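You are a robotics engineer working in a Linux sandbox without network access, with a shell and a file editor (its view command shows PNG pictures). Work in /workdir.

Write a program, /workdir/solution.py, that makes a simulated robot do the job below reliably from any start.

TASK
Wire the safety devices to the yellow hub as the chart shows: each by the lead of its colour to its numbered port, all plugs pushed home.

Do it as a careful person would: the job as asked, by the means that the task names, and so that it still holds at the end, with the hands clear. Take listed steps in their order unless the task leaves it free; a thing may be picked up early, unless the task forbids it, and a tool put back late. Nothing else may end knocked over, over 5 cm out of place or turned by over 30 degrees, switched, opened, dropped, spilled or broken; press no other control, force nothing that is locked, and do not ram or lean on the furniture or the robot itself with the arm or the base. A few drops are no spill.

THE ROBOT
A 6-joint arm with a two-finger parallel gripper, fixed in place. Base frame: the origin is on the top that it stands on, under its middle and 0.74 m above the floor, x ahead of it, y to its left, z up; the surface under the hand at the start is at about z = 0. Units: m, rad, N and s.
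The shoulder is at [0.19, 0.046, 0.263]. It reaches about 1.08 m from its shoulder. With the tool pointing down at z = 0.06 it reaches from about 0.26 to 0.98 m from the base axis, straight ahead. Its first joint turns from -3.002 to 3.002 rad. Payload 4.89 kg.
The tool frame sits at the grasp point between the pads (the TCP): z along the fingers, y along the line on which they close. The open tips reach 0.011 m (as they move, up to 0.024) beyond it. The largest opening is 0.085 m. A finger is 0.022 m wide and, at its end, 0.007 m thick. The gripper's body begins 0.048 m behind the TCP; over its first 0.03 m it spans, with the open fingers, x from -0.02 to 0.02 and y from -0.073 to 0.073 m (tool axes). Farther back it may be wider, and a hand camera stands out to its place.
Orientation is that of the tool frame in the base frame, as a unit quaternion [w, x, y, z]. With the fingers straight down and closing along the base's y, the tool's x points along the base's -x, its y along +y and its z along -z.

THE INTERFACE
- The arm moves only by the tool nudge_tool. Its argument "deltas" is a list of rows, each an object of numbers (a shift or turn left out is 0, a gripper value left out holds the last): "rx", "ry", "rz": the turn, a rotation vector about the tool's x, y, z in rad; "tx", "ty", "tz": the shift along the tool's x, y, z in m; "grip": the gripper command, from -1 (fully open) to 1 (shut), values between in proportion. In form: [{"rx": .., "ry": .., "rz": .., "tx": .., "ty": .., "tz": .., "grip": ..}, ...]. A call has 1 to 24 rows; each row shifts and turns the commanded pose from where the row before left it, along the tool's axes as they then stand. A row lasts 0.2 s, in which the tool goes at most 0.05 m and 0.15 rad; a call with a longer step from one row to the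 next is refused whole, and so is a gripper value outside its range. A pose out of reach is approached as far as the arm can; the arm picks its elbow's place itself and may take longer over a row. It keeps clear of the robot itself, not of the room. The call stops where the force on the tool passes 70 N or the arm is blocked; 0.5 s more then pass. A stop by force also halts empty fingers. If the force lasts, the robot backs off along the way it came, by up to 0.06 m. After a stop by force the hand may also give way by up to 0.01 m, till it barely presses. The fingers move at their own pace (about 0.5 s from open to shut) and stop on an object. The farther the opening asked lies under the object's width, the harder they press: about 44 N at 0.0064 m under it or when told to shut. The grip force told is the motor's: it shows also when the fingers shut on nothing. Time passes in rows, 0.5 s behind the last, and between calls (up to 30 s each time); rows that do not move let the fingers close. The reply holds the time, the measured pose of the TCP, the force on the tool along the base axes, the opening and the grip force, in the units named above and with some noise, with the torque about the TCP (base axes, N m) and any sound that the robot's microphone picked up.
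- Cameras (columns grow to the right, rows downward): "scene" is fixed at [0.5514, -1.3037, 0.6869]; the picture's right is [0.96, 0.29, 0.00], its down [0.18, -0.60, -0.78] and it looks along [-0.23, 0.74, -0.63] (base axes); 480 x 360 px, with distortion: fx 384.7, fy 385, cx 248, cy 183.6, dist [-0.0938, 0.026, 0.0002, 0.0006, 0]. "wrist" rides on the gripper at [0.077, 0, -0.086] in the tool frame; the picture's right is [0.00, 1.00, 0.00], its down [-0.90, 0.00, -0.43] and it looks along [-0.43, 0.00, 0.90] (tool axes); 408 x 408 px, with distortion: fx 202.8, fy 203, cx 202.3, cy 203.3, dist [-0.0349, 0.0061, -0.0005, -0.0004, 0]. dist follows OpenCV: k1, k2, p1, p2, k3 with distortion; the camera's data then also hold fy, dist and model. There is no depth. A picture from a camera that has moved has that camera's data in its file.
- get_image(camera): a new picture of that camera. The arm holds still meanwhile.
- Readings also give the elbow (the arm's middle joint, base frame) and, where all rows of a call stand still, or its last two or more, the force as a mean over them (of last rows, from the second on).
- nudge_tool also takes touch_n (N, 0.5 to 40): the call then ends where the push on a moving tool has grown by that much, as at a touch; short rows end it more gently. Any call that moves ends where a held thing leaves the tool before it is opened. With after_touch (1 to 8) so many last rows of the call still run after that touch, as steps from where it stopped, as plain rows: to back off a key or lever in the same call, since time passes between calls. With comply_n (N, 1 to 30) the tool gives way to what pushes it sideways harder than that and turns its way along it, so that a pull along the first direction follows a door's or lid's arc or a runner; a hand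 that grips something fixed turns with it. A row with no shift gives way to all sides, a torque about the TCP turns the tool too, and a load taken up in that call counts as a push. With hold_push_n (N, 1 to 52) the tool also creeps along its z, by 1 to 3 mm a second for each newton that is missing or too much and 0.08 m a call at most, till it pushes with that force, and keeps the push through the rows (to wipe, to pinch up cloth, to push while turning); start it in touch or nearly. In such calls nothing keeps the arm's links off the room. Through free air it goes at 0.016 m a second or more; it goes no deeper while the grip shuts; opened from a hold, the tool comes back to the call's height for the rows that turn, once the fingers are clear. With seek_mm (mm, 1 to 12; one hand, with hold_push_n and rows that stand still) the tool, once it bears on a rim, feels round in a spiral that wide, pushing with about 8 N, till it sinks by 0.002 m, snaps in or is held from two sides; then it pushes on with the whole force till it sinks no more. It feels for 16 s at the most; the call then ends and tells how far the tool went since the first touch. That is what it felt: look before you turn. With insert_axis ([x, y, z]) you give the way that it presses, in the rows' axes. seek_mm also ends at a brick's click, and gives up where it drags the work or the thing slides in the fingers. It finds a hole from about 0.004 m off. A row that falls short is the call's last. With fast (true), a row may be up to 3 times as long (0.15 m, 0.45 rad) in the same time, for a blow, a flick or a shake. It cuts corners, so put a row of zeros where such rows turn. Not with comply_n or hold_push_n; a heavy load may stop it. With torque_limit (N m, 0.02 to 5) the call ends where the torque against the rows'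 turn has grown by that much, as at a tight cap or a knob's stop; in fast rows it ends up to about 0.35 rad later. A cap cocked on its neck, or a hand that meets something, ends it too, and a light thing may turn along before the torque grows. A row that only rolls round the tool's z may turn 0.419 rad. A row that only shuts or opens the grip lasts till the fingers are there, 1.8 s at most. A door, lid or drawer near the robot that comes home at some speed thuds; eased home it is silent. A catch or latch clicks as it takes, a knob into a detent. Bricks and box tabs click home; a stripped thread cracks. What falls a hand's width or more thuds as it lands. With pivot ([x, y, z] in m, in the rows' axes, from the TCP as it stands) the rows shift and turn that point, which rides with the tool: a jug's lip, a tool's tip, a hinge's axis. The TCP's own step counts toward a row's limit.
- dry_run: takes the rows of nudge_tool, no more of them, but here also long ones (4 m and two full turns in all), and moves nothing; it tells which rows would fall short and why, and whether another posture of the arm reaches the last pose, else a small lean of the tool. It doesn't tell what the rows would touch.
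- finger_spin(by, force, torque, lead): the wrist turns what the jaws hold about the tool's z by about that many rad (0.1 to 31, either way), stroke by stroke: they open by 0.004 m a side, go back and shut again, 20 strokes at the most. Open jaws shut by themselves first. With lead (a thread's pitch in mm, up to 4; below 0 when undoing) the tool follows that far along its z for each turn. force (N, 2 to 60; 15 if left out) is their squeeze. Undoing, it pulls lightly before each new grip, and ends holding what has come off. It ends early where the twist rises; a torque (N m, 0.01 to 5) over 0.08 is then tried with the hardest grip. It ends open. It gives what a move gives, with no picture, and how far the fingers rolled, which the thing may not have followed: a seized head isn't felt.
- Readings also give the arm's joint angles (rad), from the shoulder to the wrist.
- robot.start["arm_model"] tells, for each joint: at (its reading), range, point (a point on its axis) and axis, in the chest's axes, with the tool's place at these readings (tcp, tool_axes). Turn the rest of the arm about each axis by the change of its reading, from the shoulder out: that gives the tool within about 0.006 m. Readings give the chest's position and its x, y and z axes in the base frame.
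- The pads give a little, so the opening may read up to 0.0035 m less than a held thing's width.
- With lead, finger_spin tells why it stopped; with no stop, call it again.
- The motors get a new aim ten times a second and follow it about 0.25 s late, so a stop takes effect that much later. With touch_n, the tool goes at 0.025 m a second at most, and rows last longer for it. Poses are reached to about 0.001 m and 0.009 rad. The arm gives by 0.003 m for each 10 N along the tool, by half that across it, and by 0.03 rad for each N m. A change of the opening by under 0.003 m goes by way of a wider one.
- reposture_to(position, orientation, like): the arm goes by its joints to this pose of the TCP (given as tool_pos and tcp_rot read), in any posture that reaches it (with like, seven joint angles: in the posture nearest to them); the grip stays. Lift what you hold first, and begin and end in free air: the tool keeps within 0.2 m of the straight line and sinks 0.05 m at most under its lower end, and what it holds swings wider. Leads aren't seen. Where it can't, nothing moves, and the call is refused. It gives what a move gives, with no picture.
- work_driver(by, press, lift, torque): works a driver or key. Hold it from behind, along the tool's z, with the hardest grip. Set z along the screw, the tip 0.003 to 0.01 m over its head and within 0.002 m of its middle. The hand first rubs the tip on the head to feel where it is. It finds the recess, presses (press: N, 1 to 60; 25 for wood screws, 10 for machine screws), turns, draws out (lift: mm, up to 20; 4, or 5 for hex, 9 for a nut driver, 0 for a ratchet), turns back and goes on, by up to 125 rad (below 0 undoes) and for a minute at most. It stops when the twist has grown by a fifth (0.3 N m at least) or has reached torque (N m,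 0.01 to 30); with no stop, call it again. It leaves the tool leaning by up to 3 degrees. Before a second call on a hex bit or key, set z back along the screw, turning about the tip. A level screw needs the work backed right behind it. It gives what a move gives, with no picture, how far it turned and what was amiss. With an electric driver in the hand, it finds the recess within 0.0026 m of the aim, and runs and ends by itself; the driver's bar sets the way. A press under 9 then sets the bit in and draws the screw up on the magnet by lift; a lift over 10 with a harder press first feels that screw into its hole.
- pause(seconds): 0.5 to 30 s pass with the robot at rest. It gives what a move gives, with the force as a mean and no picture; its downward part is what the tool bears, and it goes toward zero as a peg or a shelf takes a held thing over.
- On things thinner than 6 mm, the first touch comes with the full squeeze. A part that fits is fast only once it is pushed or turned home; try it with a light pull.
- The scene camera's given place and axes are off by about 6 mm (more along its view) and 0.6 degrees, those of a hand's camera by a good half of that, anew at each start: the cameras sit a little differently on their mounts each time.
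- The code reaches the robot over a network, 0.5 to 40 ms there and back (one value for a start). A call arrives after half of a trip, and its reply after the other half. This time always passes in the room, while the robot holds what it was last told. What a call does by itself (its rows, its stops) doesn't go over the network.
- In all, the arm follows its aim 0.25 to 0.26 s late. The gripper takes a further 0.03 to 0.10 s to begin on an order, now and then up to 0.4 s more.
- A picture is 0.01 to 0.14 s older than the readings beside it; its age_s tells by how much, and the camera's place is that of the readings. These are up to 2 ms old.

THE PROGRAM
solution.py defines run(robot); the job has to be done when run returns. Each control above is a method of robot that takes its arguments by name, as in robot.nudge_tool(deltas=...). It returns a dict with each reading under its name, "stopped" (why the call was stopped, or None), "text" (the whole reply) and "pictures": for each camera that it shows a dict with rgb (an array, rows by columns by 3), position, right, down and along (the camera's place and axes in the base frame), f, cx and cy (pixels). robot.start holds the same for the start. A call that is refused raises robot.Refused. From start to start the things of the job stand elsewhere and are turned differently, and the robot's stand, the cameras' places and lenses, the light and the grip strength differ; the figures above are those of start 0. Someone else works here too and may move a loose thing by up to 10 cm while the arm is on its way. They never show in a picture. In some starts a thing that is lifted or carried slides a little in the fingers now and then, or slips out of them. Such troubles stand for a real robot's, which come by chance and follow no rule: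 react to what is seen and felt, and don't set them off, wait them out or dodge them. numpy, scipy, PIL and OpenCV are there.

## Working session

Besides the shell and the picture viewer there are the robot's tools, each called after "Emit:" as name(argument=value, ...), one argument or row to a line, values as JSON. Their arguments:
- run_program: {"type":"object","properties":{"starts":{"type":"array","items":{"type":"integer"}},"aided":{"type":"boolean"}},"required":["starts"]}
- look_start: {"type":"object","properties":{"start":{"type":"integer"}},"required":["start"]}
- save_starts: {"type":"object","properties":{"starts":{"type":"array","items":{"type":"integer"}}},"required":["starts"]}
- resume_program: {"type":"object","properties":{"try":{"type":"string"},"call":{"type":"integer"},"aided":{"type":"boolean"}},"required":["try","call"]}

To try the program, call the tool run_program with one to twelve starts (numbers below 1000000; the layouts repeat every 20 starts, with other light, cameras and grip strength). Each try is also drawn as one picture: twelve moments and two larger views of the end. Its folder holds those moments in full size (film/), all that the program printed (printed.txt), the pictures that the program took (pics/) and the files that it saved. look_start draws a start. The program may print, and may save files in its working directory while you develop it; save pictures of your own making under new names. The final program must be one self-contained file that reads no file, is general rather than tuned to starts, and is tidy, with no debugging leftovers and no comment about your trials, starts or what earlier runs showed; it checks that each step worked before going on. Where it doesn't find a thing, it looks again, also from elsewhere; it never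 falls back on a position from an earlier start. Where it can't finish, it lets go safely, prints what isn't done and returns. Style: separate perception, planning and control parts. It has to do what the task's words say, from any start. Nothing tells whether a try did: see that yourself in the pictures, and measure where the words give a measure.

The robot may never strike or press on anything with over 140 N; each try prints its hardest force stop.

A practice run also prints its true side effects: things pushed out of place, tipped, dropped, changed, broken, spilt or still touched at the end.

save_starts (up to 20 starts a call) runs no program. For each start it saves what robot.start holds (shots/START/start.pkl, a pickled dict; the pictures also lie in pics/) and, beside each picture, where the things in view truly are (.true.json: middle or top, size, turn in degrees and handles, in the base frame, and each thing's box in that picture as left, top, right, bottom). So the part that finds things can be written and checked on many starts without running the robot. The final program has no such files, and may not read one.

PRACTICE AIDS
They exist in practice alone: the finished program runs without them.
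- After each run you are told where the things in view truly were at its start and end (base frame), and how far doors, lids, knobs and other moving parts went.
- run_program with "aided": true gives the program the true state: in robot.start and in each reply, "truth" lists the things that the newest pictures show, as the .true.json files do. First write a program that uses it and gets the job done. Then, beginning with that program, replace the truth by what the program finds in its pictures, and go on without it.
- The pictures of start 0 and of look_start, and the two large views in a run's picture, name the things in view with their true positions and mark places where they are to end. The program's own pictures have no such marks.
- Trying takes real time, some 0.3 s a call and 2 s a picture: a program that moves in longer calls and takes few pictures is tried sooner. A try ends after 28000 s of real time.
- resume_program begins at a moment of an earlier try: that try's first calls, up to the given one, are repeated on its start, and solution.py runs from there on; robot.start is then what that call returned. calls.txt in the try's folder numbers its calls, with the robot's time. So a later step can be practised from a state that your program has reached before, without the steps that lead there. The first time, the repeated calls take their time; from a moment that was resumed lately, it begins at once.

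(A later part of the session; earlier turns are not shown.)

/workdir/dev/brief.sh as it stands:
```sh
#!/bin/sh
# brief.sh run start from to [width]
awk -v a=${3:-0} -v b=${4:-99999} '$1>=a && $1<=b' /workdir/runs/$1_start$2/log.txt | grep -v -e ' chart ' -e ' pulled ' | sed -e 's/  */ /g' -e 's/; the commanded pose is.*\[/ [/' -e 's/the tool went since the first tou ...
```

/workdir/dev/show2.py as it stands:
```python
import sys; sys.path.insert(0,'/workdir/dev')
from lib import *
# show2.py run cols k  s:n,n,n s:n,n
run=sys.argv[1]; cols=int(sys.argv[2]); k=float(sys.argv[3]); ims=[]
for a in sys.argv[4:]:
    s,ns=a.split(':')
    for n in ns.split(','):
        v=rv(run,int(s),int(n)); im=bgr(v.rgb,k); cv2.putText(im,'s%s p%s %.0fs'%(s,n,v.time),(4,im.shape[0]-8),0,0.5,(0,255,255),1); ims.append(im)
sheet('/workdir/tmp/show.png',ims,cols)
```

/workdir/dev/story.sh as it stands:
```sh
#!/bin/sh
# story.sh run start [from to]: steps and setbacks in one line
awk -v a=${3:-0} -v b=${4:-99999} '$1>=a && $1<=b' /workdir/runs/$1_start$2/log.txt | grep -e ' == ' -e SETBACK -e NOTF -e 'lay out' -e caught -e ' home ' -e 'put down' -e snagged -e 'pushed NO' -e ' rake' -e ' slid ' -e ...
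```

Emit:
run_program(
  starts=[23,30,31,32,33,34,35,38,22,24,25,27],
)

```text
start 23: the program ran to its end; ended at 2487 s after 1725 calls; force stops 1, the hardest at 73 N; side effects: none; picture: runs/025_start23/film.png
truly, at the start (base frame, m): red lead middle [0.812, -0.39, 0.003]; red plug middle [0.912, -0.324, 0.007], turned 134.0 degrees; red plug middle [0.883, -0.294, 0.007], turned 134.0 degrees; green lead middle [0.391, 0.032, 0.003]; green plug middle [0.481, 0.112, 0.007], turned 142.0 degrees; green plug middle [0.448, 0.138, 0.007], turned 142.0 degrees; blue lead middle [0.68, -0.579, 0.003]; blue plug middle [0.765, -0.494, 0.007], turned 145.0 degrees; blue plug middle [0.73, -0.47, 0.007], turned 145.0 degrees; orange lead middle [0.204, 0.145, 0.003]; orange plug middle [0.321, 0.173, 0.007], turned 113.0 degrees; orange plug middle [0.304, 0.212, 0.007], turned 113.0 degrees; white lead middle [0.637, -0.471, 0.003]; white plug middle [0.717, -0.381, 0.007], turned 148.0 degrees; white plug middle [0.681, -0.359, 0.007], turned 148.0 degrees; purple lead middle [0.25, -0.014, 0.003]
truly, at the end (base frame, m): red lead middle [0.658, -0.288, 0.103]; red plug middle [0.609, -0.196, 0.055], turned 83.0 degrees; red plug middle [0.607, -0.351, 0.055], turned 133.0 degrees; green lead middle [0.512, -0.226, 0.061]; green plug middle [0.559, -0.304, 0.055], turned -85.0 degrees; green plug middle [0.532, -0.294, 0.047], turned 135.0 degrees; blue lead middle [0.577, -0.305, 0.091]; blue plug middle [0.638, -0.225, 0.055], turned 105.0 degrees; blue plug middle [0.512, -0.257, 0.055], turned 136.0 degrees; orange lead middle [0.42, -0.139, 0.116]; orange plug middle [0.496, -0.084, 0.055], turned -4.0 degrees; orange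 plug middle [0.464, -0.209, 0.055], turned 132.0 degrees; white lead middle [0.482, -0.187, 0.083]; white plug middle [0.417, -0.162, 0.055], turned 34.0 degrees; white plug middle [0.581, -0.168, 0.055], turned -57.0 degrees; purple lead middle [0.438, -0.113, 0.154]
Not done: the green lead is not plugged into port 4.

start 30: the program ran to its end; ended at 677 s after 391 calls; force stops 0; side effects: none; picture: runs/025_start30/film.png
truly, at the start (base frame, m): red lead middle [0.196, -0.983, 0.003]; red plug middle [0.315, -0.987, 0.007], turned 98.0 degrees; red plug middle [0.309, -0.946, 0.007], turned 98.0 degrees; green lead middle [0.287, -0.335, 0.015]; green plug middle [0.401, -0.344, 0.007], turned 126.0 degrees; green plug middle [0.377, -0.31, 0.007], turned 127.0 degrees; blue lead middle [0.308, -0.786, 0.003]; blue plug middle [0.414, -0.735, 0.007], turned 119.0 degrees; blue plug middle [0.393, -0.698, 0.007], turned 119.0 degrees; orange lead middle [0.265, -0.097, 0.003]; orange plug middle [0.385, -0.095, 0.007], turned 101.0 degrees; orange plug middle [0.378, -0.054, 0.007], turned 101.0 degrees; white lead middle [0.124, -0.765, 0.003]; white plug middle [0.228, -0.794, 0.007], turned 80.0 degrees; white plug middle [0.236, -0.753, 0.007], turned 80.0 degrees; purple lead middle [0.246, -0.191, 0.003]
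truly, at the end (base frame, m): red lead middle [0.217, -0.617, 0.154]; red plug middle [0.291, -0.57, 0.055], turned 43.0 degrees; red plug middle [0.179, -0.677, 0.055], turned 72.0 degrees; green lead middle [0.223, -0.552, 0.149]; green plug middle [0.291, -0.49, 0.055], turned 91.0 degrees; green plug middle [0.179, -0.61, 0.055], turned 45.0 degrees; blue lead middle [0.211, -0.62, 0.143]; blue plug middle [0.291, -0.61, 0.055], turned 49.0 degrees; blue plug middle [0.179, -0.544, 0.055], turned 91.0 degrees; orange lead middle [0.213, -0.449, 0.071]; orange plug middle [0.291, -0.41, 0.055], turned 54.0 degrees; orange plug middle [0.179, -0.476, 0.055], turned 90.0 degrees; white lead middle [0.205, -0.456, 0.119]; white plug middle [0.179, -0.409, 0.055], turned 89.0 degrees; white plug middle [0.291, -0.53, 0.055], turned 92.0 degrees; purple lead middle [0.24, -0.382, 0.155]

start 31: the program ran to its end; ended at 674 s after 399 calls; force stops 0; side effects: none; picture: runs/025_start31/film.png
truly, at the start (base frame, m): red lead middle [0.799, -0.392, 0.003]; red plug middle [0.881, -0.321, 0.007], turned 122.0 degrees; red plug middle [0.858, -0.286, 0.007], turned 122.0 degrees; green lead middle [0.443, -0.045, 0.021]; green plug middle [0.538, 0.015, 0.007], turned 137.0 degrees; green plug middle [0.507, 0.043, 0.007], turned 137.0 degrees; blue lead middle [0.727, -0.315, 0.003]; blue plug middle [0.823, -0.253, 0.007], turned 122.0 degrees; blue plug middle [0.801, -0.217, 0.007], turned 122.0 degrees; orange lead middle [0.265, 0.118, 0.003]; orange plug middle [0.333, 0.216, 0.007], turned 155.0 degrees; orange plug middle [0.295, 0.234, 0.007], turned 155.0 degrees; white lead middle [0.68, -0.43, 0.003]; white plug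 middle [0.784, -0.37, 0.007], turned 130.0 degrees; white plug middle [0.757, -0.338, 0.007], turned 130.0 degrees; purple lead middle [0.287, -0.034, 0.003]
truly, at the end (base frame, m): red lead middle [0.65, -0.299, 0.117]; red plug middle [0.61, -0.196, 0.055], turned 89.0 degrees; red plug middle [0.606, -0.352, 0.055], turned 137.0 degrees; green lead middle [0.55, -0.234, 0.138]; green plug middle [0.553, -0.14, 0.055], turned 132.0 degrees; green plug middle [0.559, -0.305, 0.055], turned 134.0 degrees; blue lead middle [0.602, -0.305, 0.096]; blue plug middle [0.638, -0.224, 0.055], turned 136.0 degrees; blue plug middle [0.512, -0.257, 0.055], turned 136.0 degrees; orange lead middle [0.433, -0.147, 0.146]; orange plug middle [0.465, -0.209, 0.055], turned 133.0 degrees; orange plug middle [0.497, -0.083, 0.055], turned 175.0 degrees; white lead middle [0.484, -0.188, 0.111]; white plug middle [0.581, -0.168, 0.055], turned 137.0 degrees; white plug middle [0.417, -0.162, 0.055], turned -93.0 degrees; purple lead middle [0.442, -0.089, 0.139]

start 32: the program ran to its end; ended at 706 s after 430 calls; force stops 1, the hardest at 70 N; side effects: none; picture: runs/025_start32/film.png
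truly, at the start (base frame, m): red lead middle [0.222, -0.97, 0.003]; red plug middle [0.341, -0.982, 0.007], turned 95.0 degrees; red plug middle [0.338, -0.94, 0.007], turned 95.0 degrees; green lead middle [0.275, -0.245, 0.003]; green plug middle [0.38, -0.302, 0.007], turned 71.0 degrees; green plug middle [0.393, -0.262, 0.007], turned 71.0 degrees; blue lead middle [0.111, -0.835, 0.003]; blue plug middle [0.226, -0.871, 0.007], turned 83.0 degrees; blue plug middle [0.231, -0.83, 0.007], turned 83.0 degrees; orange lead middle [0.295, -0.083, 0.003]; orange plug middle [0.413, -0.107, 0.007], turned 88.0 degrees; orange plug middle [0.414, -0.065, 0.007], turned 88.0 degrees; white lead middle [0.312, -0.756, 0.003]; white plug middle [0.407, -0.703, 0.007], turned 113.0 degrees; white plug middle [0.391, -0.664, 0.007], turned 113.0 degrees; purple lead middle [0.246, -0.246, 0.006]
truly, at the end (base frame, m): red lead middle [0.218, -0.607, 0.147]; red plug middle [0.292, -0.57, 0.055], turned 30.0 degrees; red plug middle [0.179, -0.677, 0.055], turned 64.0 degrees; green lead middle [0.202, -0.523, 0.12]; green plug middle [0.179, -0.61, 0.055], turned -1.0 degrees; green plug middle [0.291, -0.49, 0.055], turned 88.0 degrees; blue lead middle [0.195, -0.618, 0.117]; blue plug middle [0.292, -0.61, 0.055], turned -15.0 degrees; blue plug middle [0.179, -0.543, 0.055], turned 90.0 degrees; orange lead middle [0.199, -0.391, 0.12]; orange plug middle [0.179, -0.476, 0.055], turned 88.0 degrees; orange plug middle [0.291, -0.41, 0.057], turned 49.0 degrees; white lead middle [0.195, -0.495, 0.118]; white plug middle [0.179, -0.409, 0.055], turned 45.0 degrees; white plug middle [0.291, -0.529, 0.055], turned 88.0 degrees; purple lead middle [0.252,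 -0.375, 0.147]

start 33: the program ran to its end; ended at 911 s after 505 calls; force stops 1, the hardest at 72 N; side effects: none; picture: runs/025_start33/film.png
truly, at the start (base frame, m): red lead middle [0.947, 0.276, 0.003]; red plug middle [1.0, 0.384, 0.007], turned 164.0 degrees; red plug middle [0.959, 0.395, 0.007], turned 164.0 degrees; green lead middle [0.247, 0.131, 0.003]; green plug middle [0.25, 0.251, 0.007], turned -172.0 degrees; green plug middle [0.209, 0.245, 0.007], turned -172.0 degrees; blue lead middle [0.907, 0.195, 0.005]; blue plug middle [0.901, 0.312, 0.007], turned -168.0 degrees; blue plug middle [0.858, 0.307, 0.007], turned -164.0 degrees; orange lead middle [0.141, 0.28, 0.003]; orange plug middle [0.167, 0.397, 0.007], turned 177.0 degrees; orange plug middle [0.125, 0.398, 0.007], turned 177.0 degrees; white lead middle [0.817, 0.298, 0.003]; white plug middle [0.813, 0.418, 0.007], turned -168.0 degrees; white plug middle [0.772, 0.409, 0.007], turned -168.0 degrees; purple lead middle [0.227, 0.303, 0.005]
truly, at the end (base frame, m): red lead middle [0.6, 0.191, 0.138]; red plug middle [0.678, 0.18, 0.055], turned 175.0 degrees; red plug middle [0.57, 0.292, 0.055], turned -135.0 degrees; green lead middle [0.538, 0.219, 0.133]; green plug middle [0.49, 0.292, 0.055], turned 178.0 degrees; green plug middle [0.61, 0.181, 0.055], turned 88.0 degrees; blue lead middle [0.592, 0.244, 0.149]; blue plug middle [0.61, 0.292, 0.056], turned 135.0 degrees; blue plug middle [0.543, 0.18, 0.055], turned -178.0 degrees; orange lead middle [0.407, 0.206, 0.15]; orange plug middle [0.477, 0.18, 0.055], turned 180.0 degrees; orange plug middle [0.41, 0.292, 0.055], turned 175.0 degrees; white lead middle [0.493, 0.199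, 0.13]; white plug middle [0.41, 0.18, 0.055], turned 135.0 degrees; white plug middle [0.53, 0.292, 0.055], turned 180.0 degrees; purple lead middle [0.364, 0.274, 0.124]
Not done: the blue plug in GATE may not be fully home.

start 34: the program ran to its end; ended at 1072 s after 601 calls; force stops 0; side effects: none; picture: runs/025_start34/film.png
truly, at the start (base frame, m): red lead middle [0.826, -0.508, 0.003]; red plug middle [0.934, -0.457, 0.007], turned 125.0 degrees; red plug middle [0.91, -0.423, 0.007], turned 125.0 degrees; green lead middle [0.23, -0.11, 0.003]; green plug middle [0.343, -0.07, 0.007], turned 120.0 degrees; green plug middle [0.323, -0.033, 0.007], turned 120.0 degrees; blue lead middle [0.801, -0.353, 0.003]; blue plug middle [0.828, -0.247, 0.007], turned 159.0 degrees; blue plug middle [0.789, -0.232, 0.007], turned 159.0 degrees; orange lead middle [0.17, 0.051, 0.003]; orange plug middle [0.243, 0.147, 0.007], turned 152.0 degrees; orange plug middle [0.206, 0.166, 0.007], turned 152.0 degrees; white lead middle [0.662, -0.44, 0.003]; white plug middle [0.767, -0.381, 0.007], turned 130.0 degrees; white plug middle [0.74, -0.349, 0.007], turned 130.0 degrees; purple lead middle [0.397, 0.019, 0.003]
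truly, at the end (base frame, m): red lead middle [0.627, -0.292, 0.151]; red plug middle [0.61, -0.196, 0.055], turned 88.0 degrees; red plug middle [0.607, -0.351, 0.055], turned 134.0 degrees; green lead middle [0.522, -0.212, 0.106]; green plug middle [0.554, -0.139, 0.055], turned 114.0 degrees; green plug middle [0.559, -0.304, 0.055], turned 137.0 degrees; blue lead middle [0.602, -0.298, 0.117]; blue plug middle [0.637, -0.225, 0.055], turned 177.0 degrees; blue plug middle [0.512, -0.257, 0.055], turned 136.0 degrees; orange lead middle [0.438, -0.145, 0.154]; orange plug middle [0.465, -0.209, 0.055], turned 134.0 degrees; orange plug middle [0.496, -0.084, 0.055], turned 135.0 degrees; white lead middle [0.495, -0.219, 0.107]; white plug middle [0.417, -0.162, 0.055], turned 180.0 degrees; white plug middle [0.581, -0.169, 0.055], turned 136.0 degrees; purple lead middle [0.453, -0.084, 0.138]

start 35: the program ran to its end; ended at 789 s after 450 calls; force stops 0; side effects: none; picture: runs/025_start35/film.png
truly, at the start (base frame, m): red lead middle [0.295, -0.844, 0.011]; red plug middle [0.411, -0.83, 0.007], turned 103.0 degrees; red plug middle [0.402, -0.789, 0.007], turned 103.0 degrees; green lead middle [0.281, -0.303, 0.008]; green plug middle [0.399, -0.332, 0.007], turned 91.0 degrees; green plug middle [0.398, -0.29, 0.007], turned 91.0 degrees; blue lead middle [0.089, -0.891, 0.003]; blue plug middle [0.208, -0.875, 0.007], turned 107.0 degrees; blue plug middle [0.195, -0.835, 0.007], turned 107.0 degrees; orange lead middle [0.281, -0.072, 0.003]; orange plug middle [0.39, -0.122, 0.007], turned 75.0 degrees; orange plug middle [0.401, -0.081, 0.007], turned 75.0 degrees; white lead middle [0.212, -0.778, 0.003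]; white plug middle [0.32, -0.832, 0.007], turned 73.0 degrees; white plug middle [0.332, -0.792, 0.007], turned 73.0 degrees; purple lead middle [0.221, -0.247, 0.003]
truly, at the end (base frame, m): red lead middle [0.241, -0.633, 0.153]; red plug middle [0.291, -0.57, 0.055], turned 46.0 degrees; red plug middle [0.179, -0.677, 0.055], turned 89.0 degrees; green lead middle [0.208, -0.535, 0.15]; green plug middle [0.29, -0.49, 0.055], turned 92.0 degrees; green plug middle [0.179, -0.61, 0.055], turned 133.0 degrees; blue lead middle [0.196, -0.619, 0.132]; blue plug middle [0.292, -0.61, 0.055], turned 41.0 degrees; blue plug middle [0.179, -0.543, 0.055], turned 89.0 degrees; orange lead middle [0.205, -0.407, 0.15]; orange plug middle [0.179, -0.476, 0.055], turned 90.0 degrees; orange plug middle [0.291, -0.41, 0.055], turned 94.0 degrees; white lead middle [0.198, -0.497, 0.121]; white plug middle [0.179, -0.409, 0.055], turned 45.0 degrees; white plug middle [0.291, -0.53, 0.055], turned 91.0 degrees; purple lead middle [0.243, -0.381, 0.153]

start 38: the program ran to its end; ended at 778 s after 459 calls; force stops 0; side effects: none; picture: runs/025_start38/film.png
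truly, at the start (base frame, m): red lead middle [0.255, -0.957, 0.003]; red plug middle [0.374, -0.966, 0.007], turned 96.0 degrees; red plug middle [0.369, -0.924, 0.007], turned 96.0 degrees; green lead middle [0.086, -0.277, 0.003]; green plug middle [0.206, -0.274, 0.007], turned 101.0 degrees; green plug middle [0.197, -0.233, 0.007], turned 101.0 degrees; blue lead middle [0.137, -0.865, 0.003]; blue plug middle [0.255, -0.884, 0.007], turned 89.0 degrees; blue plug middle [0.256, -0.842, 0.007], turned 89.0 degrees; orange lead middle [0.157, -0.096, 0.003]; orange plug middle [0.276, -0.08, 0.007], turned 107.0 degrees; orange plug middle [0.263, -0.04, 0.007], turned 107.0 degrees; white lead middle [0.304, -0.745, 0.003]; white plug middle [0.423, -0.746, 0.007], turned 96.0 degrees; white plug middle [0.418, -0.704, 0.007], turned 97.0 degrees; purple lead middle [0.268, -0.158, 0.003]
truly, at the end (base frame, m): red lead middle [0.215, -0.62, 0.154]; red plug middle [0.292, -0.57, 0.055], turned 44.0 degrees; red plug middle [0.18, -0.677, 0.055], turned 73.0 degrees; green lead middle [0.229, -0.58, 0.083]; green plug middle [0.18, -0.61, 0.055], turned -69.0 degrees; green plug middle [0.291, -0.49, 0.055], turned 109.0 degrees; blue lead middle [0.203, -0.621, 0.129]; blue plug middle [0.292, -0.61, 0.055], turned 12.0 degrees; blue plug middle [0.18, -0.544, 0.055], turned 91.0 degrees; orange lead middle [0.222, -0.422, 0.156]; orange plug middle [0.292, -0.41, 0.055], turned -48.0 degrees; orange plug middle [0.18, -0.476, 0.055], turned 95.0 degrees; white lead middle [0.201, -0.489, 0.13]; white plug middle [0.18, -0.409, 0.055], turned 44.0 degrees; white plug middle [0.291, -0.53, 0.055], turned 92.0 degrees; purple lead middle [0.238, -0.389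, 0.154]

start 22: the program ran to its end; ended at 833 s after 502 calls; force stops 0; side effects: none; picture: runs/025_start22/film.png
truly, at the start (base frame, m): red lead middle [0.085, -0.941, 0.003]; red plug middle [0.203, -0.956, 0.007], turned 93.0 degrees; red plug middle [0.201, -0.914, 0.007], turned 93.0 degrees; green lead middle [0.232, -0.299, 0.007]; green plug middle [0.347, -0.337, 0.007], turned 85.0 degrees; green plug middle [0.351, -0.295, 0.007], turned 85.0 degrees; blue lead middle [0.244, -0.798, 0.003]; blue plug middle [0.352, -0.759, 0.007], turned 110.0 degrees; blue plug middle [0.337, -0.719, 0.007], turned 110.0 degrees; orange lead middle [0.189, -0.041, 0.003]; orange plug middle [0.305, -0.072, 0.007], turned 85.0 degrees; orange plug middle [0.309, -0.03, 0.007], turned 85.0 degrees; white lead middle [0.092, -0.737, 0.003]; white plug middle [0.196, -0.782, 0.007], turned 63.0 degrees; white plug middle [0.215, -0.744, 0.007], turned 63.0 degrees; purple lead middle [0.23, -0.156, 0.003]
truly, at the end (base frame, m): red lead middle [0.165, -0.612, 0.152]; red plug middle [0.242, -0.57, 0.055], turned 42.0 degrees; red plug middle [0.13, -0.677, 0.055], turned 88.0 degrees; green lead middle [0.161, -0.534, 0.15]; green plug middle [0.241, -0.49, 0.055], turned 91.0 degrees; green plug middle [0.13, -0.61, 0.055], turned 133.0 degrees; blue lead middle [0.161, -0.623, 0.142]; blue plug middle [0.242, -0.61, 0.055], turned 73.0 degrees; blue plug middle [0.13, -0.544, 0.055], turned 91.0 degrees; orange lead middle [0.155, -0.409, 0.147]; orange plug middle [0.13, -0.477, 0.055], turned 88.0 degrees; orange plug middle [0.242, -0.41, 0.055], turned 132.0 degrees; white lead middle [0.148, -0.494, 0.124]; white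 plug middle [0.13, -0.41, 0.055], turned 46.0 degrees; white plug middle [0.241, -0.53, 0.055], turned 91.0 degrees; purple lead middle [0.19, -0.383, 0.155]

start 24: the program ran to its end; ended at 899 s after 492 calls; force stops 0; side effects: none; picture: runs/025_start24/film.png
truly, at the start (base frame, m): red lead middle [0.123, -0.878, 0.003]; red plug middle [0.211, -0.955, 0.007], turned 52.0 degrees; red plug middle [0.236, -0.922, 0.007], turned 52.0 degrees; green lead middle [0.136, -0.274, 0.003]; green plug middle [0.257, -0.262, 0.007], turned 109.0 degrees; green plug middle [0.243, -0.223, 0.007], turned 109.0 degrees; blue lead middle [0.283, -0.773, 0.003]; blue plug middle [0.393, -0.821, 0.007], turned 76.0 degrees; blue plug middle [0.403, -0.78, 0.007], turned 76.0 degrees; orange lead middle [0.213, -0.063, 0.005]; orange plug middle [0.323, -0.021, 0.007], turned -72.0 degrees; orange plug middle [0.312, -0.004, 0.009], turned -53.0 degrees; white lead middle [0.295, -0.727, 0.008]; white plug middle [0.41, -0.693, 0.007], turned 118.0 degrees; white plug middle [0.39, -0.656, 0.007], turned 118.0 degrees; purple lead middle [0.253, -0.156, 0.003]
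truly, at the end (base frame, m): red lead middle [0.245, -0.649, 0.136]; red plug middle [0.18, -0.677, 0.055], turned 86.0 degrees; red plug middle [0.292, -0.57, 0.055], turned 48.0 degrees; green lead middle [0.211, -0.533, 0.145]; green plug middle [0.292, -0.49, 0.055], turned 91.0 degrees; green plug middle [0.18, -0.61, 0.055], turned 42.0 degrees; blue lead middle [0.212, -0.617, 0.094]; blue plug middle [0.292, -0.61, 0.055], turned 0.0 degrees; blue plug middle [0.18, -0.544, 0.055], turned 89.0 degrees; orange lead middle [0.225, -0.432, 0.16]; orange plug middle [0.181, -0.476, 0.055], turned -90.0 degrees; orange plug middle [0.292, -0.41, 0.055], turned 138.0 degrees; white lead middle [0.21, -0.485, 0.136]; white plug middle [0.18, -0.409, 0.055], turned 45.0 degrees; white plug middle [0.292, -0.53, 0.055], turned 90.0 degrees; purple lead middle [0.235, -0.391, 0.156]

start 25: the program ran to its end; ended at 703 s after 413 calls; force stops 1, the hardest at 72 N; side effects: none; picture: runs/025_start25/film.png
truly, at the start (base frame, m): red lead middle [0.73, -0.578, 0.003]; red plug middle [0.82, -0.499, 0.007], turned 141.0 degrees; red plug middle [0.788, -0.473, 0.007], turned 141.0 degrees; green lead middle [0.318, -0.036, 0.003]; green plug middle [0.41, 0.041, 0.007], turned 140.0 degrees; green plug middle [0.378, 0.068, 0.007], turned 140.0 degrees; blue lead middle [0.775, -0.44, 0.005]; blue plug middle [0.884, -0.39, 0.007], turned 124.0 degrees; blue plug middle [0.861, -0.356, 0.007], turned 128.0 degrees; orange lead middle [0.269, 0.108, 0.003]; orange plug middle [0.343, 0.202, 0.007], turned 152.0 degrees; orange plug middle [0.306, 0.222, 0.007], turned 152.0 degrees; white lead middle [0.788, -0.367, 0.003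]; white plug middle [0.845, -0.26, 0.007], turned 163.0 degrees; white plug middle [0.804, -0.249, 0.007], turned 162.0 degrees; purple lead middle [0.37, 0.047, 0.004]
truly, at the end (base frame, m): red lead middle [0.619, -0.282, 0.154]; red plug middle [0.609, -0.196, 0.055], turned 88.0 degrees; red plug middle [0.606, -0.352, 0.055], turned 135.0 degrees; green lead middle [0.525, -0.228, 0.144]; green plug middle [0.553, -0.14, 0.055], turned 137.0 degrees; green plug middle [0.559, -0.304, 0.055], turned 118.0 degrees; blue lead middle [0.574, -0.286, 0.148]; blue plug middle [0.638, -0.225, 0.055], turned 87.0 degrees; blue plug middle [0.512, -0.257, 0.055], turned 135.0 degrees; orange lead middle [0.434, -0.14, 0.15]; orange plug middle [0.464, -0.21, 0.055], turned 136.0 degrees; orange plug middle [0.497, -0.083, 0.055], turned 119.0 degrees; white lead middle [0.491, -0.203, 0.135]; white plug middle [0.417, -0.162, 0.055], turned 89.0 degrees; white plug middle [0.581, -0.168, 0.055], turned 135.0 degrees; purple lead middle [0.454, -0.086, 0.138]

start 27: the program ran to its end; ended at 979 s after 588 calls; force stops 2, the hardest at 70 N; side effects: none; picture: runs/025_start27/film.png
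truly, at the start (base frame, m): red lead middle [0.84, -0.6, 0.003]; red plug middle [0.879, -0.487, 0.007], turned 171.0 degrees; red plug middle [0.838, -0.481, 0.007], turned 171.0 degrees; green lead middle [0.329, -0.021, 0.003]; green plug middle [0.424, 0.052, 0.007], turned 138.0 degrees; green plug middle [0.393, 0.081, 0.007], turned 138.0 degrees; blue lead middle [0.73, -0.43, 0.003]; blue plug middle [0.844, -0.392, 0.007], turned 118.0 degrees; blue plug middle [0.824, -0.355, 0.007], turned 118.0 degrees; orange lead middle [0.293, 0.087, 0.003]; orange plug middle [0.365, 0.183, 0.007], turned 153.0 degrees; orange plug middle [0.327, 0.202, 0.007], turned 153.0 degrees; white lead middle [0.607, -0.477, 0.004]; white plug middle [0.703, -0.405, 0.008], turned 136.0 degrees; white plug middle [0.672, -0.377, 0.007], turned 137.0 degrees; purple lead middle [0.226, 0.008, 0.005]
truly, at the end (base frame, m): red lead middle [0.625, -0.282, 0.151]; red plug middle [0.609, -0.197, 0.055], turned 72.0 degrees; red plug middle [0.606, -0.352, 0.055], turned 135.0 degrees; green lead middle [0.514, -0.226, 0.118]; green plug middle [0.559, -0.305, 0.055], turned 1.0 degrees; green plug middle [0.553, -0.14, 0.055], turned 136.0 degrees; blue lead middle [0.576, -0.287, 0.149]; blue plug middle [0.637, -0.225, 0.055], turned 94.0 degrees; blue plug middle [0.511, -0.257, 0.055], turned 135.0 degrees; orange lead middle [0.469, -0.127, 0.096]; orange plug middle [0.496, -0.083, 0.055], turned -74.0 degrees; orange plug middle [0.464, -0.21, 0.055], turned 136.0 degrees; white lead middle [0.491, -0.213, 0.114]; white plug middle [0.417, -0.162, 0.055], turned 91.0 degrees; white plug middle [0.581, -0.169, 0.055], turned 138.0 degrees; purple lead middle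 [0.442, -0.088, 0.142]
```

```bash
cd /workdir; cp -r src tmp/src_v5; for s in 23 32 33 34 27 25 24 22; do echo "## $s"; sh dev/story.sh 025 $s; done; for s in 32 33 25 27; do echo "## $s"; grep -B7 -A2 'passed its limit' runs/025_start$s/log.txt | grep -v SETBACK | sed 's/  */ /g' | cut -c1-130; done
```

```text
## 23
29p11 purple [];51p16 put;69p21 rake;136p26 orange [];203p36 white [];241p43 white [2];265p48 no slide;265p48 no slide;265p48 blocked;308p59 rake;314p59 no slide;314p59 no slide;314p59 blocked;379p76 no slide;379p76 no slide;379p76 blocked;437p92 notthere;438p92 NOTFOUND;445p95 orange [9];480p102 NO;510p102 purple [11];528p107 rake;555p109 red [];622p119 blue [];695p129 green [];742p140 green [3];806p148 blue [8];842p155 red [6];882p165 white [2];902p165 caught 2;907p165 caught 1;910p165 caught 1;912p165 caught 1;913p165 return to port;931p166 NO;934p167 sweep;945p167 NO;947p168 sweep;960p168 NO;961p168 notin;971p168 put;980p171 white [];1004p176 70N;1010p176 put;1019p179 seat green 7 True 0.32 -1.0;1019p179 seat green 3 True 0.23 3.5;1055p186 white [2];1127p196 caught 1;1131p196 caught 1;1142p196 green [];1174p203 green [3];1239p218 NOTFOUND;1246p221 lay out again;1253p221 fingers did not get around seated p;1255p221 green [7];1284p235 NOTFOUND;1291p238 lay out again;1298p238 fingers did not get around seated p;1330p252 NOTFOUND;1337p255 lay out again;1343p255 fingers did not get around seated p;1373p269 NOTFOUND;1380p272 lay out again;1386p272 fingers did not get around seated p;1417p286 NOTFOUND;1423p289 lay out again;1430p289 fingers did not get around seated p;1460p303 NOTFOUND;1467p306 lay out again;1474p306 fingers did not get around seated p;1505p320 NOTFOUND;1512p323 lay out again;1519p323 fingers did not get around seated p;1537p326 home 4 2.5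 -0.3;1573p343 NOTFOUND;1579p346 lay out again;1585p346 fingers did not get around seated p;1620p360 NOTFOUND;1626p363 lay out again;1633p363 fingers did not get around seated p;1667p377 NOTFOUND;1674p380 lay out again;1681p380 fingers did not get around seated p;1716p394 NOTFOUND;1723p397 lay out again;1730p397 fingers did not get around seated p;1765p411 NOTFOUND;1771p414 lay out again;1779p414 fingers did not get around seated p;1813p428 NOTFOUND;1819p431 lay out again;1827p431 fingers did not get around seated p;1868p448 NOTFOUND;1875p451 lay out again;1882p451 fingers did not get around seated p;1917p465 NOTFOUND;1923p468 lay out again;1931p468 fingers did not get around seated p;1966p482 NOTFOUND;1972p485 lay out again;1980p485 fingers did not get around seated p;2014p499 NOTFOUND;2021p502 lay out again;2028p502 fingers did not get around seated p;2063p516 NOTFOUND;2069p519 lay out again;2077p519 fingers did not get around seated p;2111p533 NOTFOUND;2117p536 lay out again;2125p536 fingers did not get around seated p;2148p539 home 4 2.0 -0.1;2186p556 NOTFOUND;2193p559 lay out again;2201p559 fingers did not get around seated p;2235p573 NOTFOUND;2241p576 lay out again;2249p576 fingers did not get around seated p;2284p590 NOTFOUND;2290p593 lay out again;2298p593 fingers did not get around seated p;2335p607 NOTFOUND;2341p610 lay out again;2349p610 fingers did not get around seated p;2387p624 NOTFOUND;2394p627 lay out again;2402p627 fingers did not get around seated p;2438p641 NOTFOUND;2444p644 lay out again;2452p644 fingers did not get around seated p;2477p647 home 4 2.0 -0.1;
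## 32
32p11 purple [];101p21 orange [];168p31 white [];203p38 white [2];267p46 orange [9];304p53 purple [11];342p60 red [];363p65 slip;433p75 blue [];505p85 green [];516p89 notthere;525p93 notthere;560p100 green [3];622p108 blue [8];660p115 red [6];
## 33
32p11 purple [];101p21 orange [];168p31 white [];204p38 white [2];271p46 orange [9];304p53 purple [11];342p60 red [];405p68 NO;423p69 sweep;454p69 NO;461p69 seated plug was not gripped;485p72 home 4 4.5 -5.2;561p85 blue [];632p95 green [];671p102 green [3];739p110 blue [8];782p117 red [6];833p127 fingers did not get around seated pl;854p130 fingers did not get around seated pl;876p133 fingers did not get around seated pl;902p136 home 8 3.5 -3.1;
## 34
30p11 purple [];100p21 orange [];127p26 put;145p31 rake;208p36 white [];250p43 white [2];279p50 slip;353p61 orange [9];388p68 purple [11];433p75 NO;440p75 seated plug was not gripped;488p85 moved;523p90 rake;535p90 slid [22.4 10.4 2.2] [-0.8 0.1 0. ];535p90 blocked;537p90 purple [11];620p106 NO;637p106 red [];716p116 blue [];784p126 green [];814p131 put;853p138 green [3];858p140 NOTFOUND;915p146 green [7];973p165 NO;979p165 blue [8];1020p172 NO;1027p172 red [6];
## 27
32p11 purple [];65p16 put;138p26 orange [];206p36 white [];247p43 white [2];321p51 orange [9];338p56 rake;366p58 purple [11];397p65 NO;399p67 sweep;417p67 NO;420p69 sweep;437p69 NO;438p69 notin;446p69 SETBACK2 slip;466p72 home 5 4.5 -8.7;515p89 notthere;537p94 grip failed 0.0;578p101 red [];598p106 rake;664p111 blue [];734p121 green [];769p126 slid [0.6 0.6 0.3] [ 0.9 -0.1 0.2];771p127 still -0.02099999999999999 0.8080929;771p127 blocked;772p127 green [];795p132 slid [0.4 0.1 0.4] [ 0. -0.6 1.1];796p133 still -0.005999999999999978 0.777175;796p133 blocked;799p133 green [];838p140 green [3];903p148 blue [8];936p155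 red [6];
## 25
30p11 purple [];101p21 orange [];169p31 white [];206p38 white [2];272p46 orange [9];307p53 purple [11];332p58 slid [-0.4 -0.1 -0.3] [0.8 1.2 0.4];333p59 still 2.7755575615628914e-17 0.680302;361p61 red [];435p71 blue [];507p81 green [];545p88 green [3];574p95 NO;609p96 blue [8];640p103 red [6];693p113 home 2 2.5 -5.2;
## 24
31p11 purple [];101p21 orange [];132p26 put;203p36 white [];239p43 white [2];303p51 orange [9];338p58 purple [11];361p63 slid [-0.3 0.4 -1.8] [0.2 0.4 0.8];362p64 still 0.0010000000000000286 0.7635228;384p66 red [];454p74 NO;457p75 sweep;486p75 NO;489p76 sweep;519p76 NO;520p76 notin;528p76 put;624p89 blue [];692p99 green [];732p106 green [3];800p114 blue [8];833p121 red [6];869p128 NO;
## 22
4p1 no free way for arm;8p2 no free way for arm;40p13 purple [];109p23 orange [];133p28 put;208p38 white [];249p45 white [2];320p53 orange [9];337p58 rake;350p58 slid [0.2 0.3 1.2] [-0.4 0.5 0.6];352p59 still -0.010999999999999982 0.6017410;352p59 blocked;353p59 orange [9];373p64 rake;379p64 no slide;379p64 no slide;379p64 blocked;423p71 purple [11];460p77 red [];535p87 blue [];603p97 green [];638p104 green [3];698p112 caught 1;703p112 caught 2;709p112 caught 2;725p112 blue [8];755p119 red [6];810p129 home 4 2.0 -0.2;823p129 home 3 2.0 -0.1;
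## 32
 270.5 p48 see orange | 63 264 15 y45 s8 q0.91 
 275.9 p50 see orange | 63 264 15 y45 s8 q0.91 
 277.5 p51 hov orange | 63 264 15 y45 s8 q0.91 last 0.90
 280.8 p51 * stopped in row 5: the force on the tool changed by as much as was asked; the com [-0.8, 0.0, 1.5]
 280.8 p51 touched [-0. -0.0009 0.0009] [-0.8 0. 1.5]
 281.7 p51 grasp 0.5 s85 r-0 m5.0 w29 off [ 0.6 -0.5 2.8] [-0.5 -0.5 -1. ]
 299.1 p53 pushed OK [ 0.9 0.4 -17. ] 0.0144 
 300.6 p53 * stopped in row 6: the force on the tool passed its limit at 70 N (the readings a [1.2, 1.1, 5.6]
 302.3 p53 ease 0.1 [-0.4 -0.2 0.1]
 302.3 p53 firm -19.8 True
## 33
 302.5 p53 firm -14.3 True
 304.8 p53 == purple [11]
 309.1 p55 see purple | -24 228 7 y16 s0 q0.84 
 313.9 p57 see purple | -25 228 11 y17 s12 q0.68 
 316.3 p58 hov purple | -25 228 11 y17 s6 q0.73 last 0.82
 319.5 p58 grasp 1.2 s85 r-0 m8.0 w23 off [ 0.5 -1.1 0.8] [-0.9 0.2 0.6]
 336.6 p60 pushed OK [ 3.5 -0.7 -11.8] 0.0138 
 338.8 p60 * stopped in row 6: the force on the tool passed its limit at 72 N (the readings a [0.5, 0.4, 5.6]
 340.5 p60 ease 0.0 [-0.9 -0.1 4.1]
 340.5 p60 firm -15.0 True
## 25
 169.3 p31 see orange | -24 287 15 y54 s14 q0.86 
 169.3 p31 == white []
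 175.0 p33 see white | 95 -237 7 y26 s0 q0.88 | 116 -273 6 y27 s0 q0.88 
 181.7 p35 see white | 96 -237 7 y26 s5 q0.86 
 183.2 p36 hov white | 95 -237 7 y26 s-0 q0.83 last 0.81
 186.4 p36 grasp 0.2 s85 r-0 m5.0 w29 off [0.8 0.2 0.7] [-0.6 0.2 -0.3]
 200.5 p38 pushed OK [ -0.3 -0.5 -15.4] 0.0144 
 202.1 p38 * stopped in row 4: the force on the tool passed its limit at 72 N (the readings a [0.5, -0.3, 3.6]
 203.8 p38 ease 0.1 [ 0.3 -0.4 0.3]
 203.8 p38 firm -17.0 True
## 27
 82.5 p21 grasp 0.5 s85 r-0 m6.0 w29 off [0.5 0.4 1.6] [-0.4 0.1 0.1]
 98.5 p23 pushed OK [ -1.7 -0.5 -15.7] 0.014 
 100.2 p23 * [0.6, -0.2, 22.0]
 102.0 p23 ease 0.2 [-0.2 -0.2 4.1]
 102.0 p23 firm -18.3 True
 110.0 p23 * heard: pop [-0.4, 0.2, 0.4]
 125.0 p24 pushed OK [ 0.6 -0.1 -12.4] 0.014 
 126.6 p24 * stopped in row 6: the force on the tool passed its limit at 70 N (the readings a [-0.8, -0.4, 1.6]
 128.3 p24 ease 0.0 [ 0.5 -0.4 -0.7]
 128.3 p24 firm -17.3 True
--
 244.8 p43 firm -16.6 True
 247.0 p43 == white [2]
 252.7 p45 see white | -46 -218 11 y-70 s16 q0.90 
 259.1 p47 see white | -45 -219 13 y-72 s18 q0.91 
 260.6 p48 hov white | -46 -219 12 y-70 s15 q0.89 last 0.87
 263.7 p48 grasp 0.3 s85 r0 m5.0 w29 off [-0.1 -0.5 0.1] [-0.4 0.6 0. ]
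 281.6 p50 pushed OK [ -0.2 -0.4 -15.1] 0.0138 
 283.0 p50 * stopped in row 5: the force on the tool passed its limit at 70 N (the readings a [-0.6, 1.7, 5.0]
 284.7 p50 ease 0.0 [-0.3 0.1 4.3]
 284.7 p50 firm -17.7 True
```

```bash
cd /workdir; python3 dev/show2.py 025 4 0.85 23:48,59,76,165,203,221,219,647; sh dev/brief.sh 025 23 241 440 110 | grep -e see -e hov -e touched -e grasp; sh dev/brief.sh 025 23 1174 1256 110 | grep -v seat
```

```text
 247.6 p45 see white | -35 -102 14 y-74 s0 q0.83 
 256.6 p47 see white | -36 -103 19 y-71 s12 q0.84 
 260.5 p48 hov white | -36 -103 19 y-71 s11 q0.79 last 0.68
 263.1 p48 touched [-0.0001 -0.0002 0.0223] [0.2 0.4 2.2]
 265.6 p48 touched [-0.0004 -0.0002 0.0225] [-0.6 0. 2.7]
 265.6 p48 grasp 1.2 s85 r0 m8.0 w19 off [-0.4 -0.2 22.5] [-0.6 0. 2.7]
 272.4 p50 see white | -37 -103 22 y-71 s22 q0.70 
 278.7 p52 see white 
 283.9 p54 see white 
 288.8 p56 see white | -37 -102 18 y-71 s11 q0.80 
 299.1 p58 see white | -35 -103 19 y-71 s10 q0.79 
 302.5 p59 hov white | -35 -103 19 y-71 s11 q0.77 last 0.73
 305.4 p59 touched [-0.0003 0.0002 0.0081] [-0.3 -0.5 0.2]
 308.7 p59 touched [-0.0002 0.0007 0.006 ] [-1.8 -1.1 -0.8]
 314.0 p59 touched [0.0001 0.0002 0.0067] [-0.5 -1.1 1.1]
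 314.0 p59 grasp 1.8 s65 r7 m6.0 w19 off [0.1 0.2 6.7] [-0.5 -1.1 1.1]
 320.6 p61 see white 
 325.0 p63 see white 
 329.9 p65 see white 
 334.2 p67 see white | -33 -102 20 y-70 s10 q0.75 
 345.0 p69 see white 
 350.9 p71 see white 
 355.3 p73 see white 
 363.7 p75 see white | -32 -102 20 y-71 s15 q0.79 
 373.6 p76 hov white | -32 -102 20 y-70 s16 q0.78 last 0.78
 376.7 p76 touched [0.0005 0.0015 0.0037] [-1.4 -1.2 -0.3]
 379.8 p76 touched [-0.0002 0.0002 0.0114] [-1.1 0.1 0.6]
 379.8 p76 grasp 3.5 s85 r19 m4.0 w19 off [-0.2 -1.9 11.4] [-1.1 0.1 0.6]
 386.4 p78 see white | 128 290 10 y-129 s-24 q0.69 
 392.6 p80 see white | -214 67 16 y87 s-3 q0.69 
 399.0 p82 see white | -33 -103 20 y-69 s12 q0.69 
 412.9 p84 see white 
 418.7 p86 see white 
 425.6 p88 see white 
 429.9 p90 see white 
 437.1 p92 see white | -33 -100 22 y-71 s10 q0.61 
 437.1 p92 SETBACK the plug is not where it seemed to be
1174.2 p203 == green [3]
1186.1 p203 * heard: pop [0.2, 0.0, -0.7]
1200.8 p204 pushed OK [ 0. -0.3 -12.1] 0.0143 
1202.5 p204 * [-7.1, 5.1, 27.3]
1204.2 p204 ease 0.1 [-2. 0.1 2.7]
1204.2 p204 firm -12.2 True
1214.7 p206 see green 
1217.8 p208 see green 
1222.5 p210 see green 
1226.5 p212 see green 
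1231.1 p214 see green 
1234.8 p216 see green 
1239.5 p218 see green 
1239.5 p218 NOTFOUND no loose plug was seen that can be gripped
1246.7 p221 lay out again
1253.1 p221 * row 5: the force on the tool changed by as much as was asked; the com [0.3, 1.1, 4.7]
1255.1 p221 == green [7]
```

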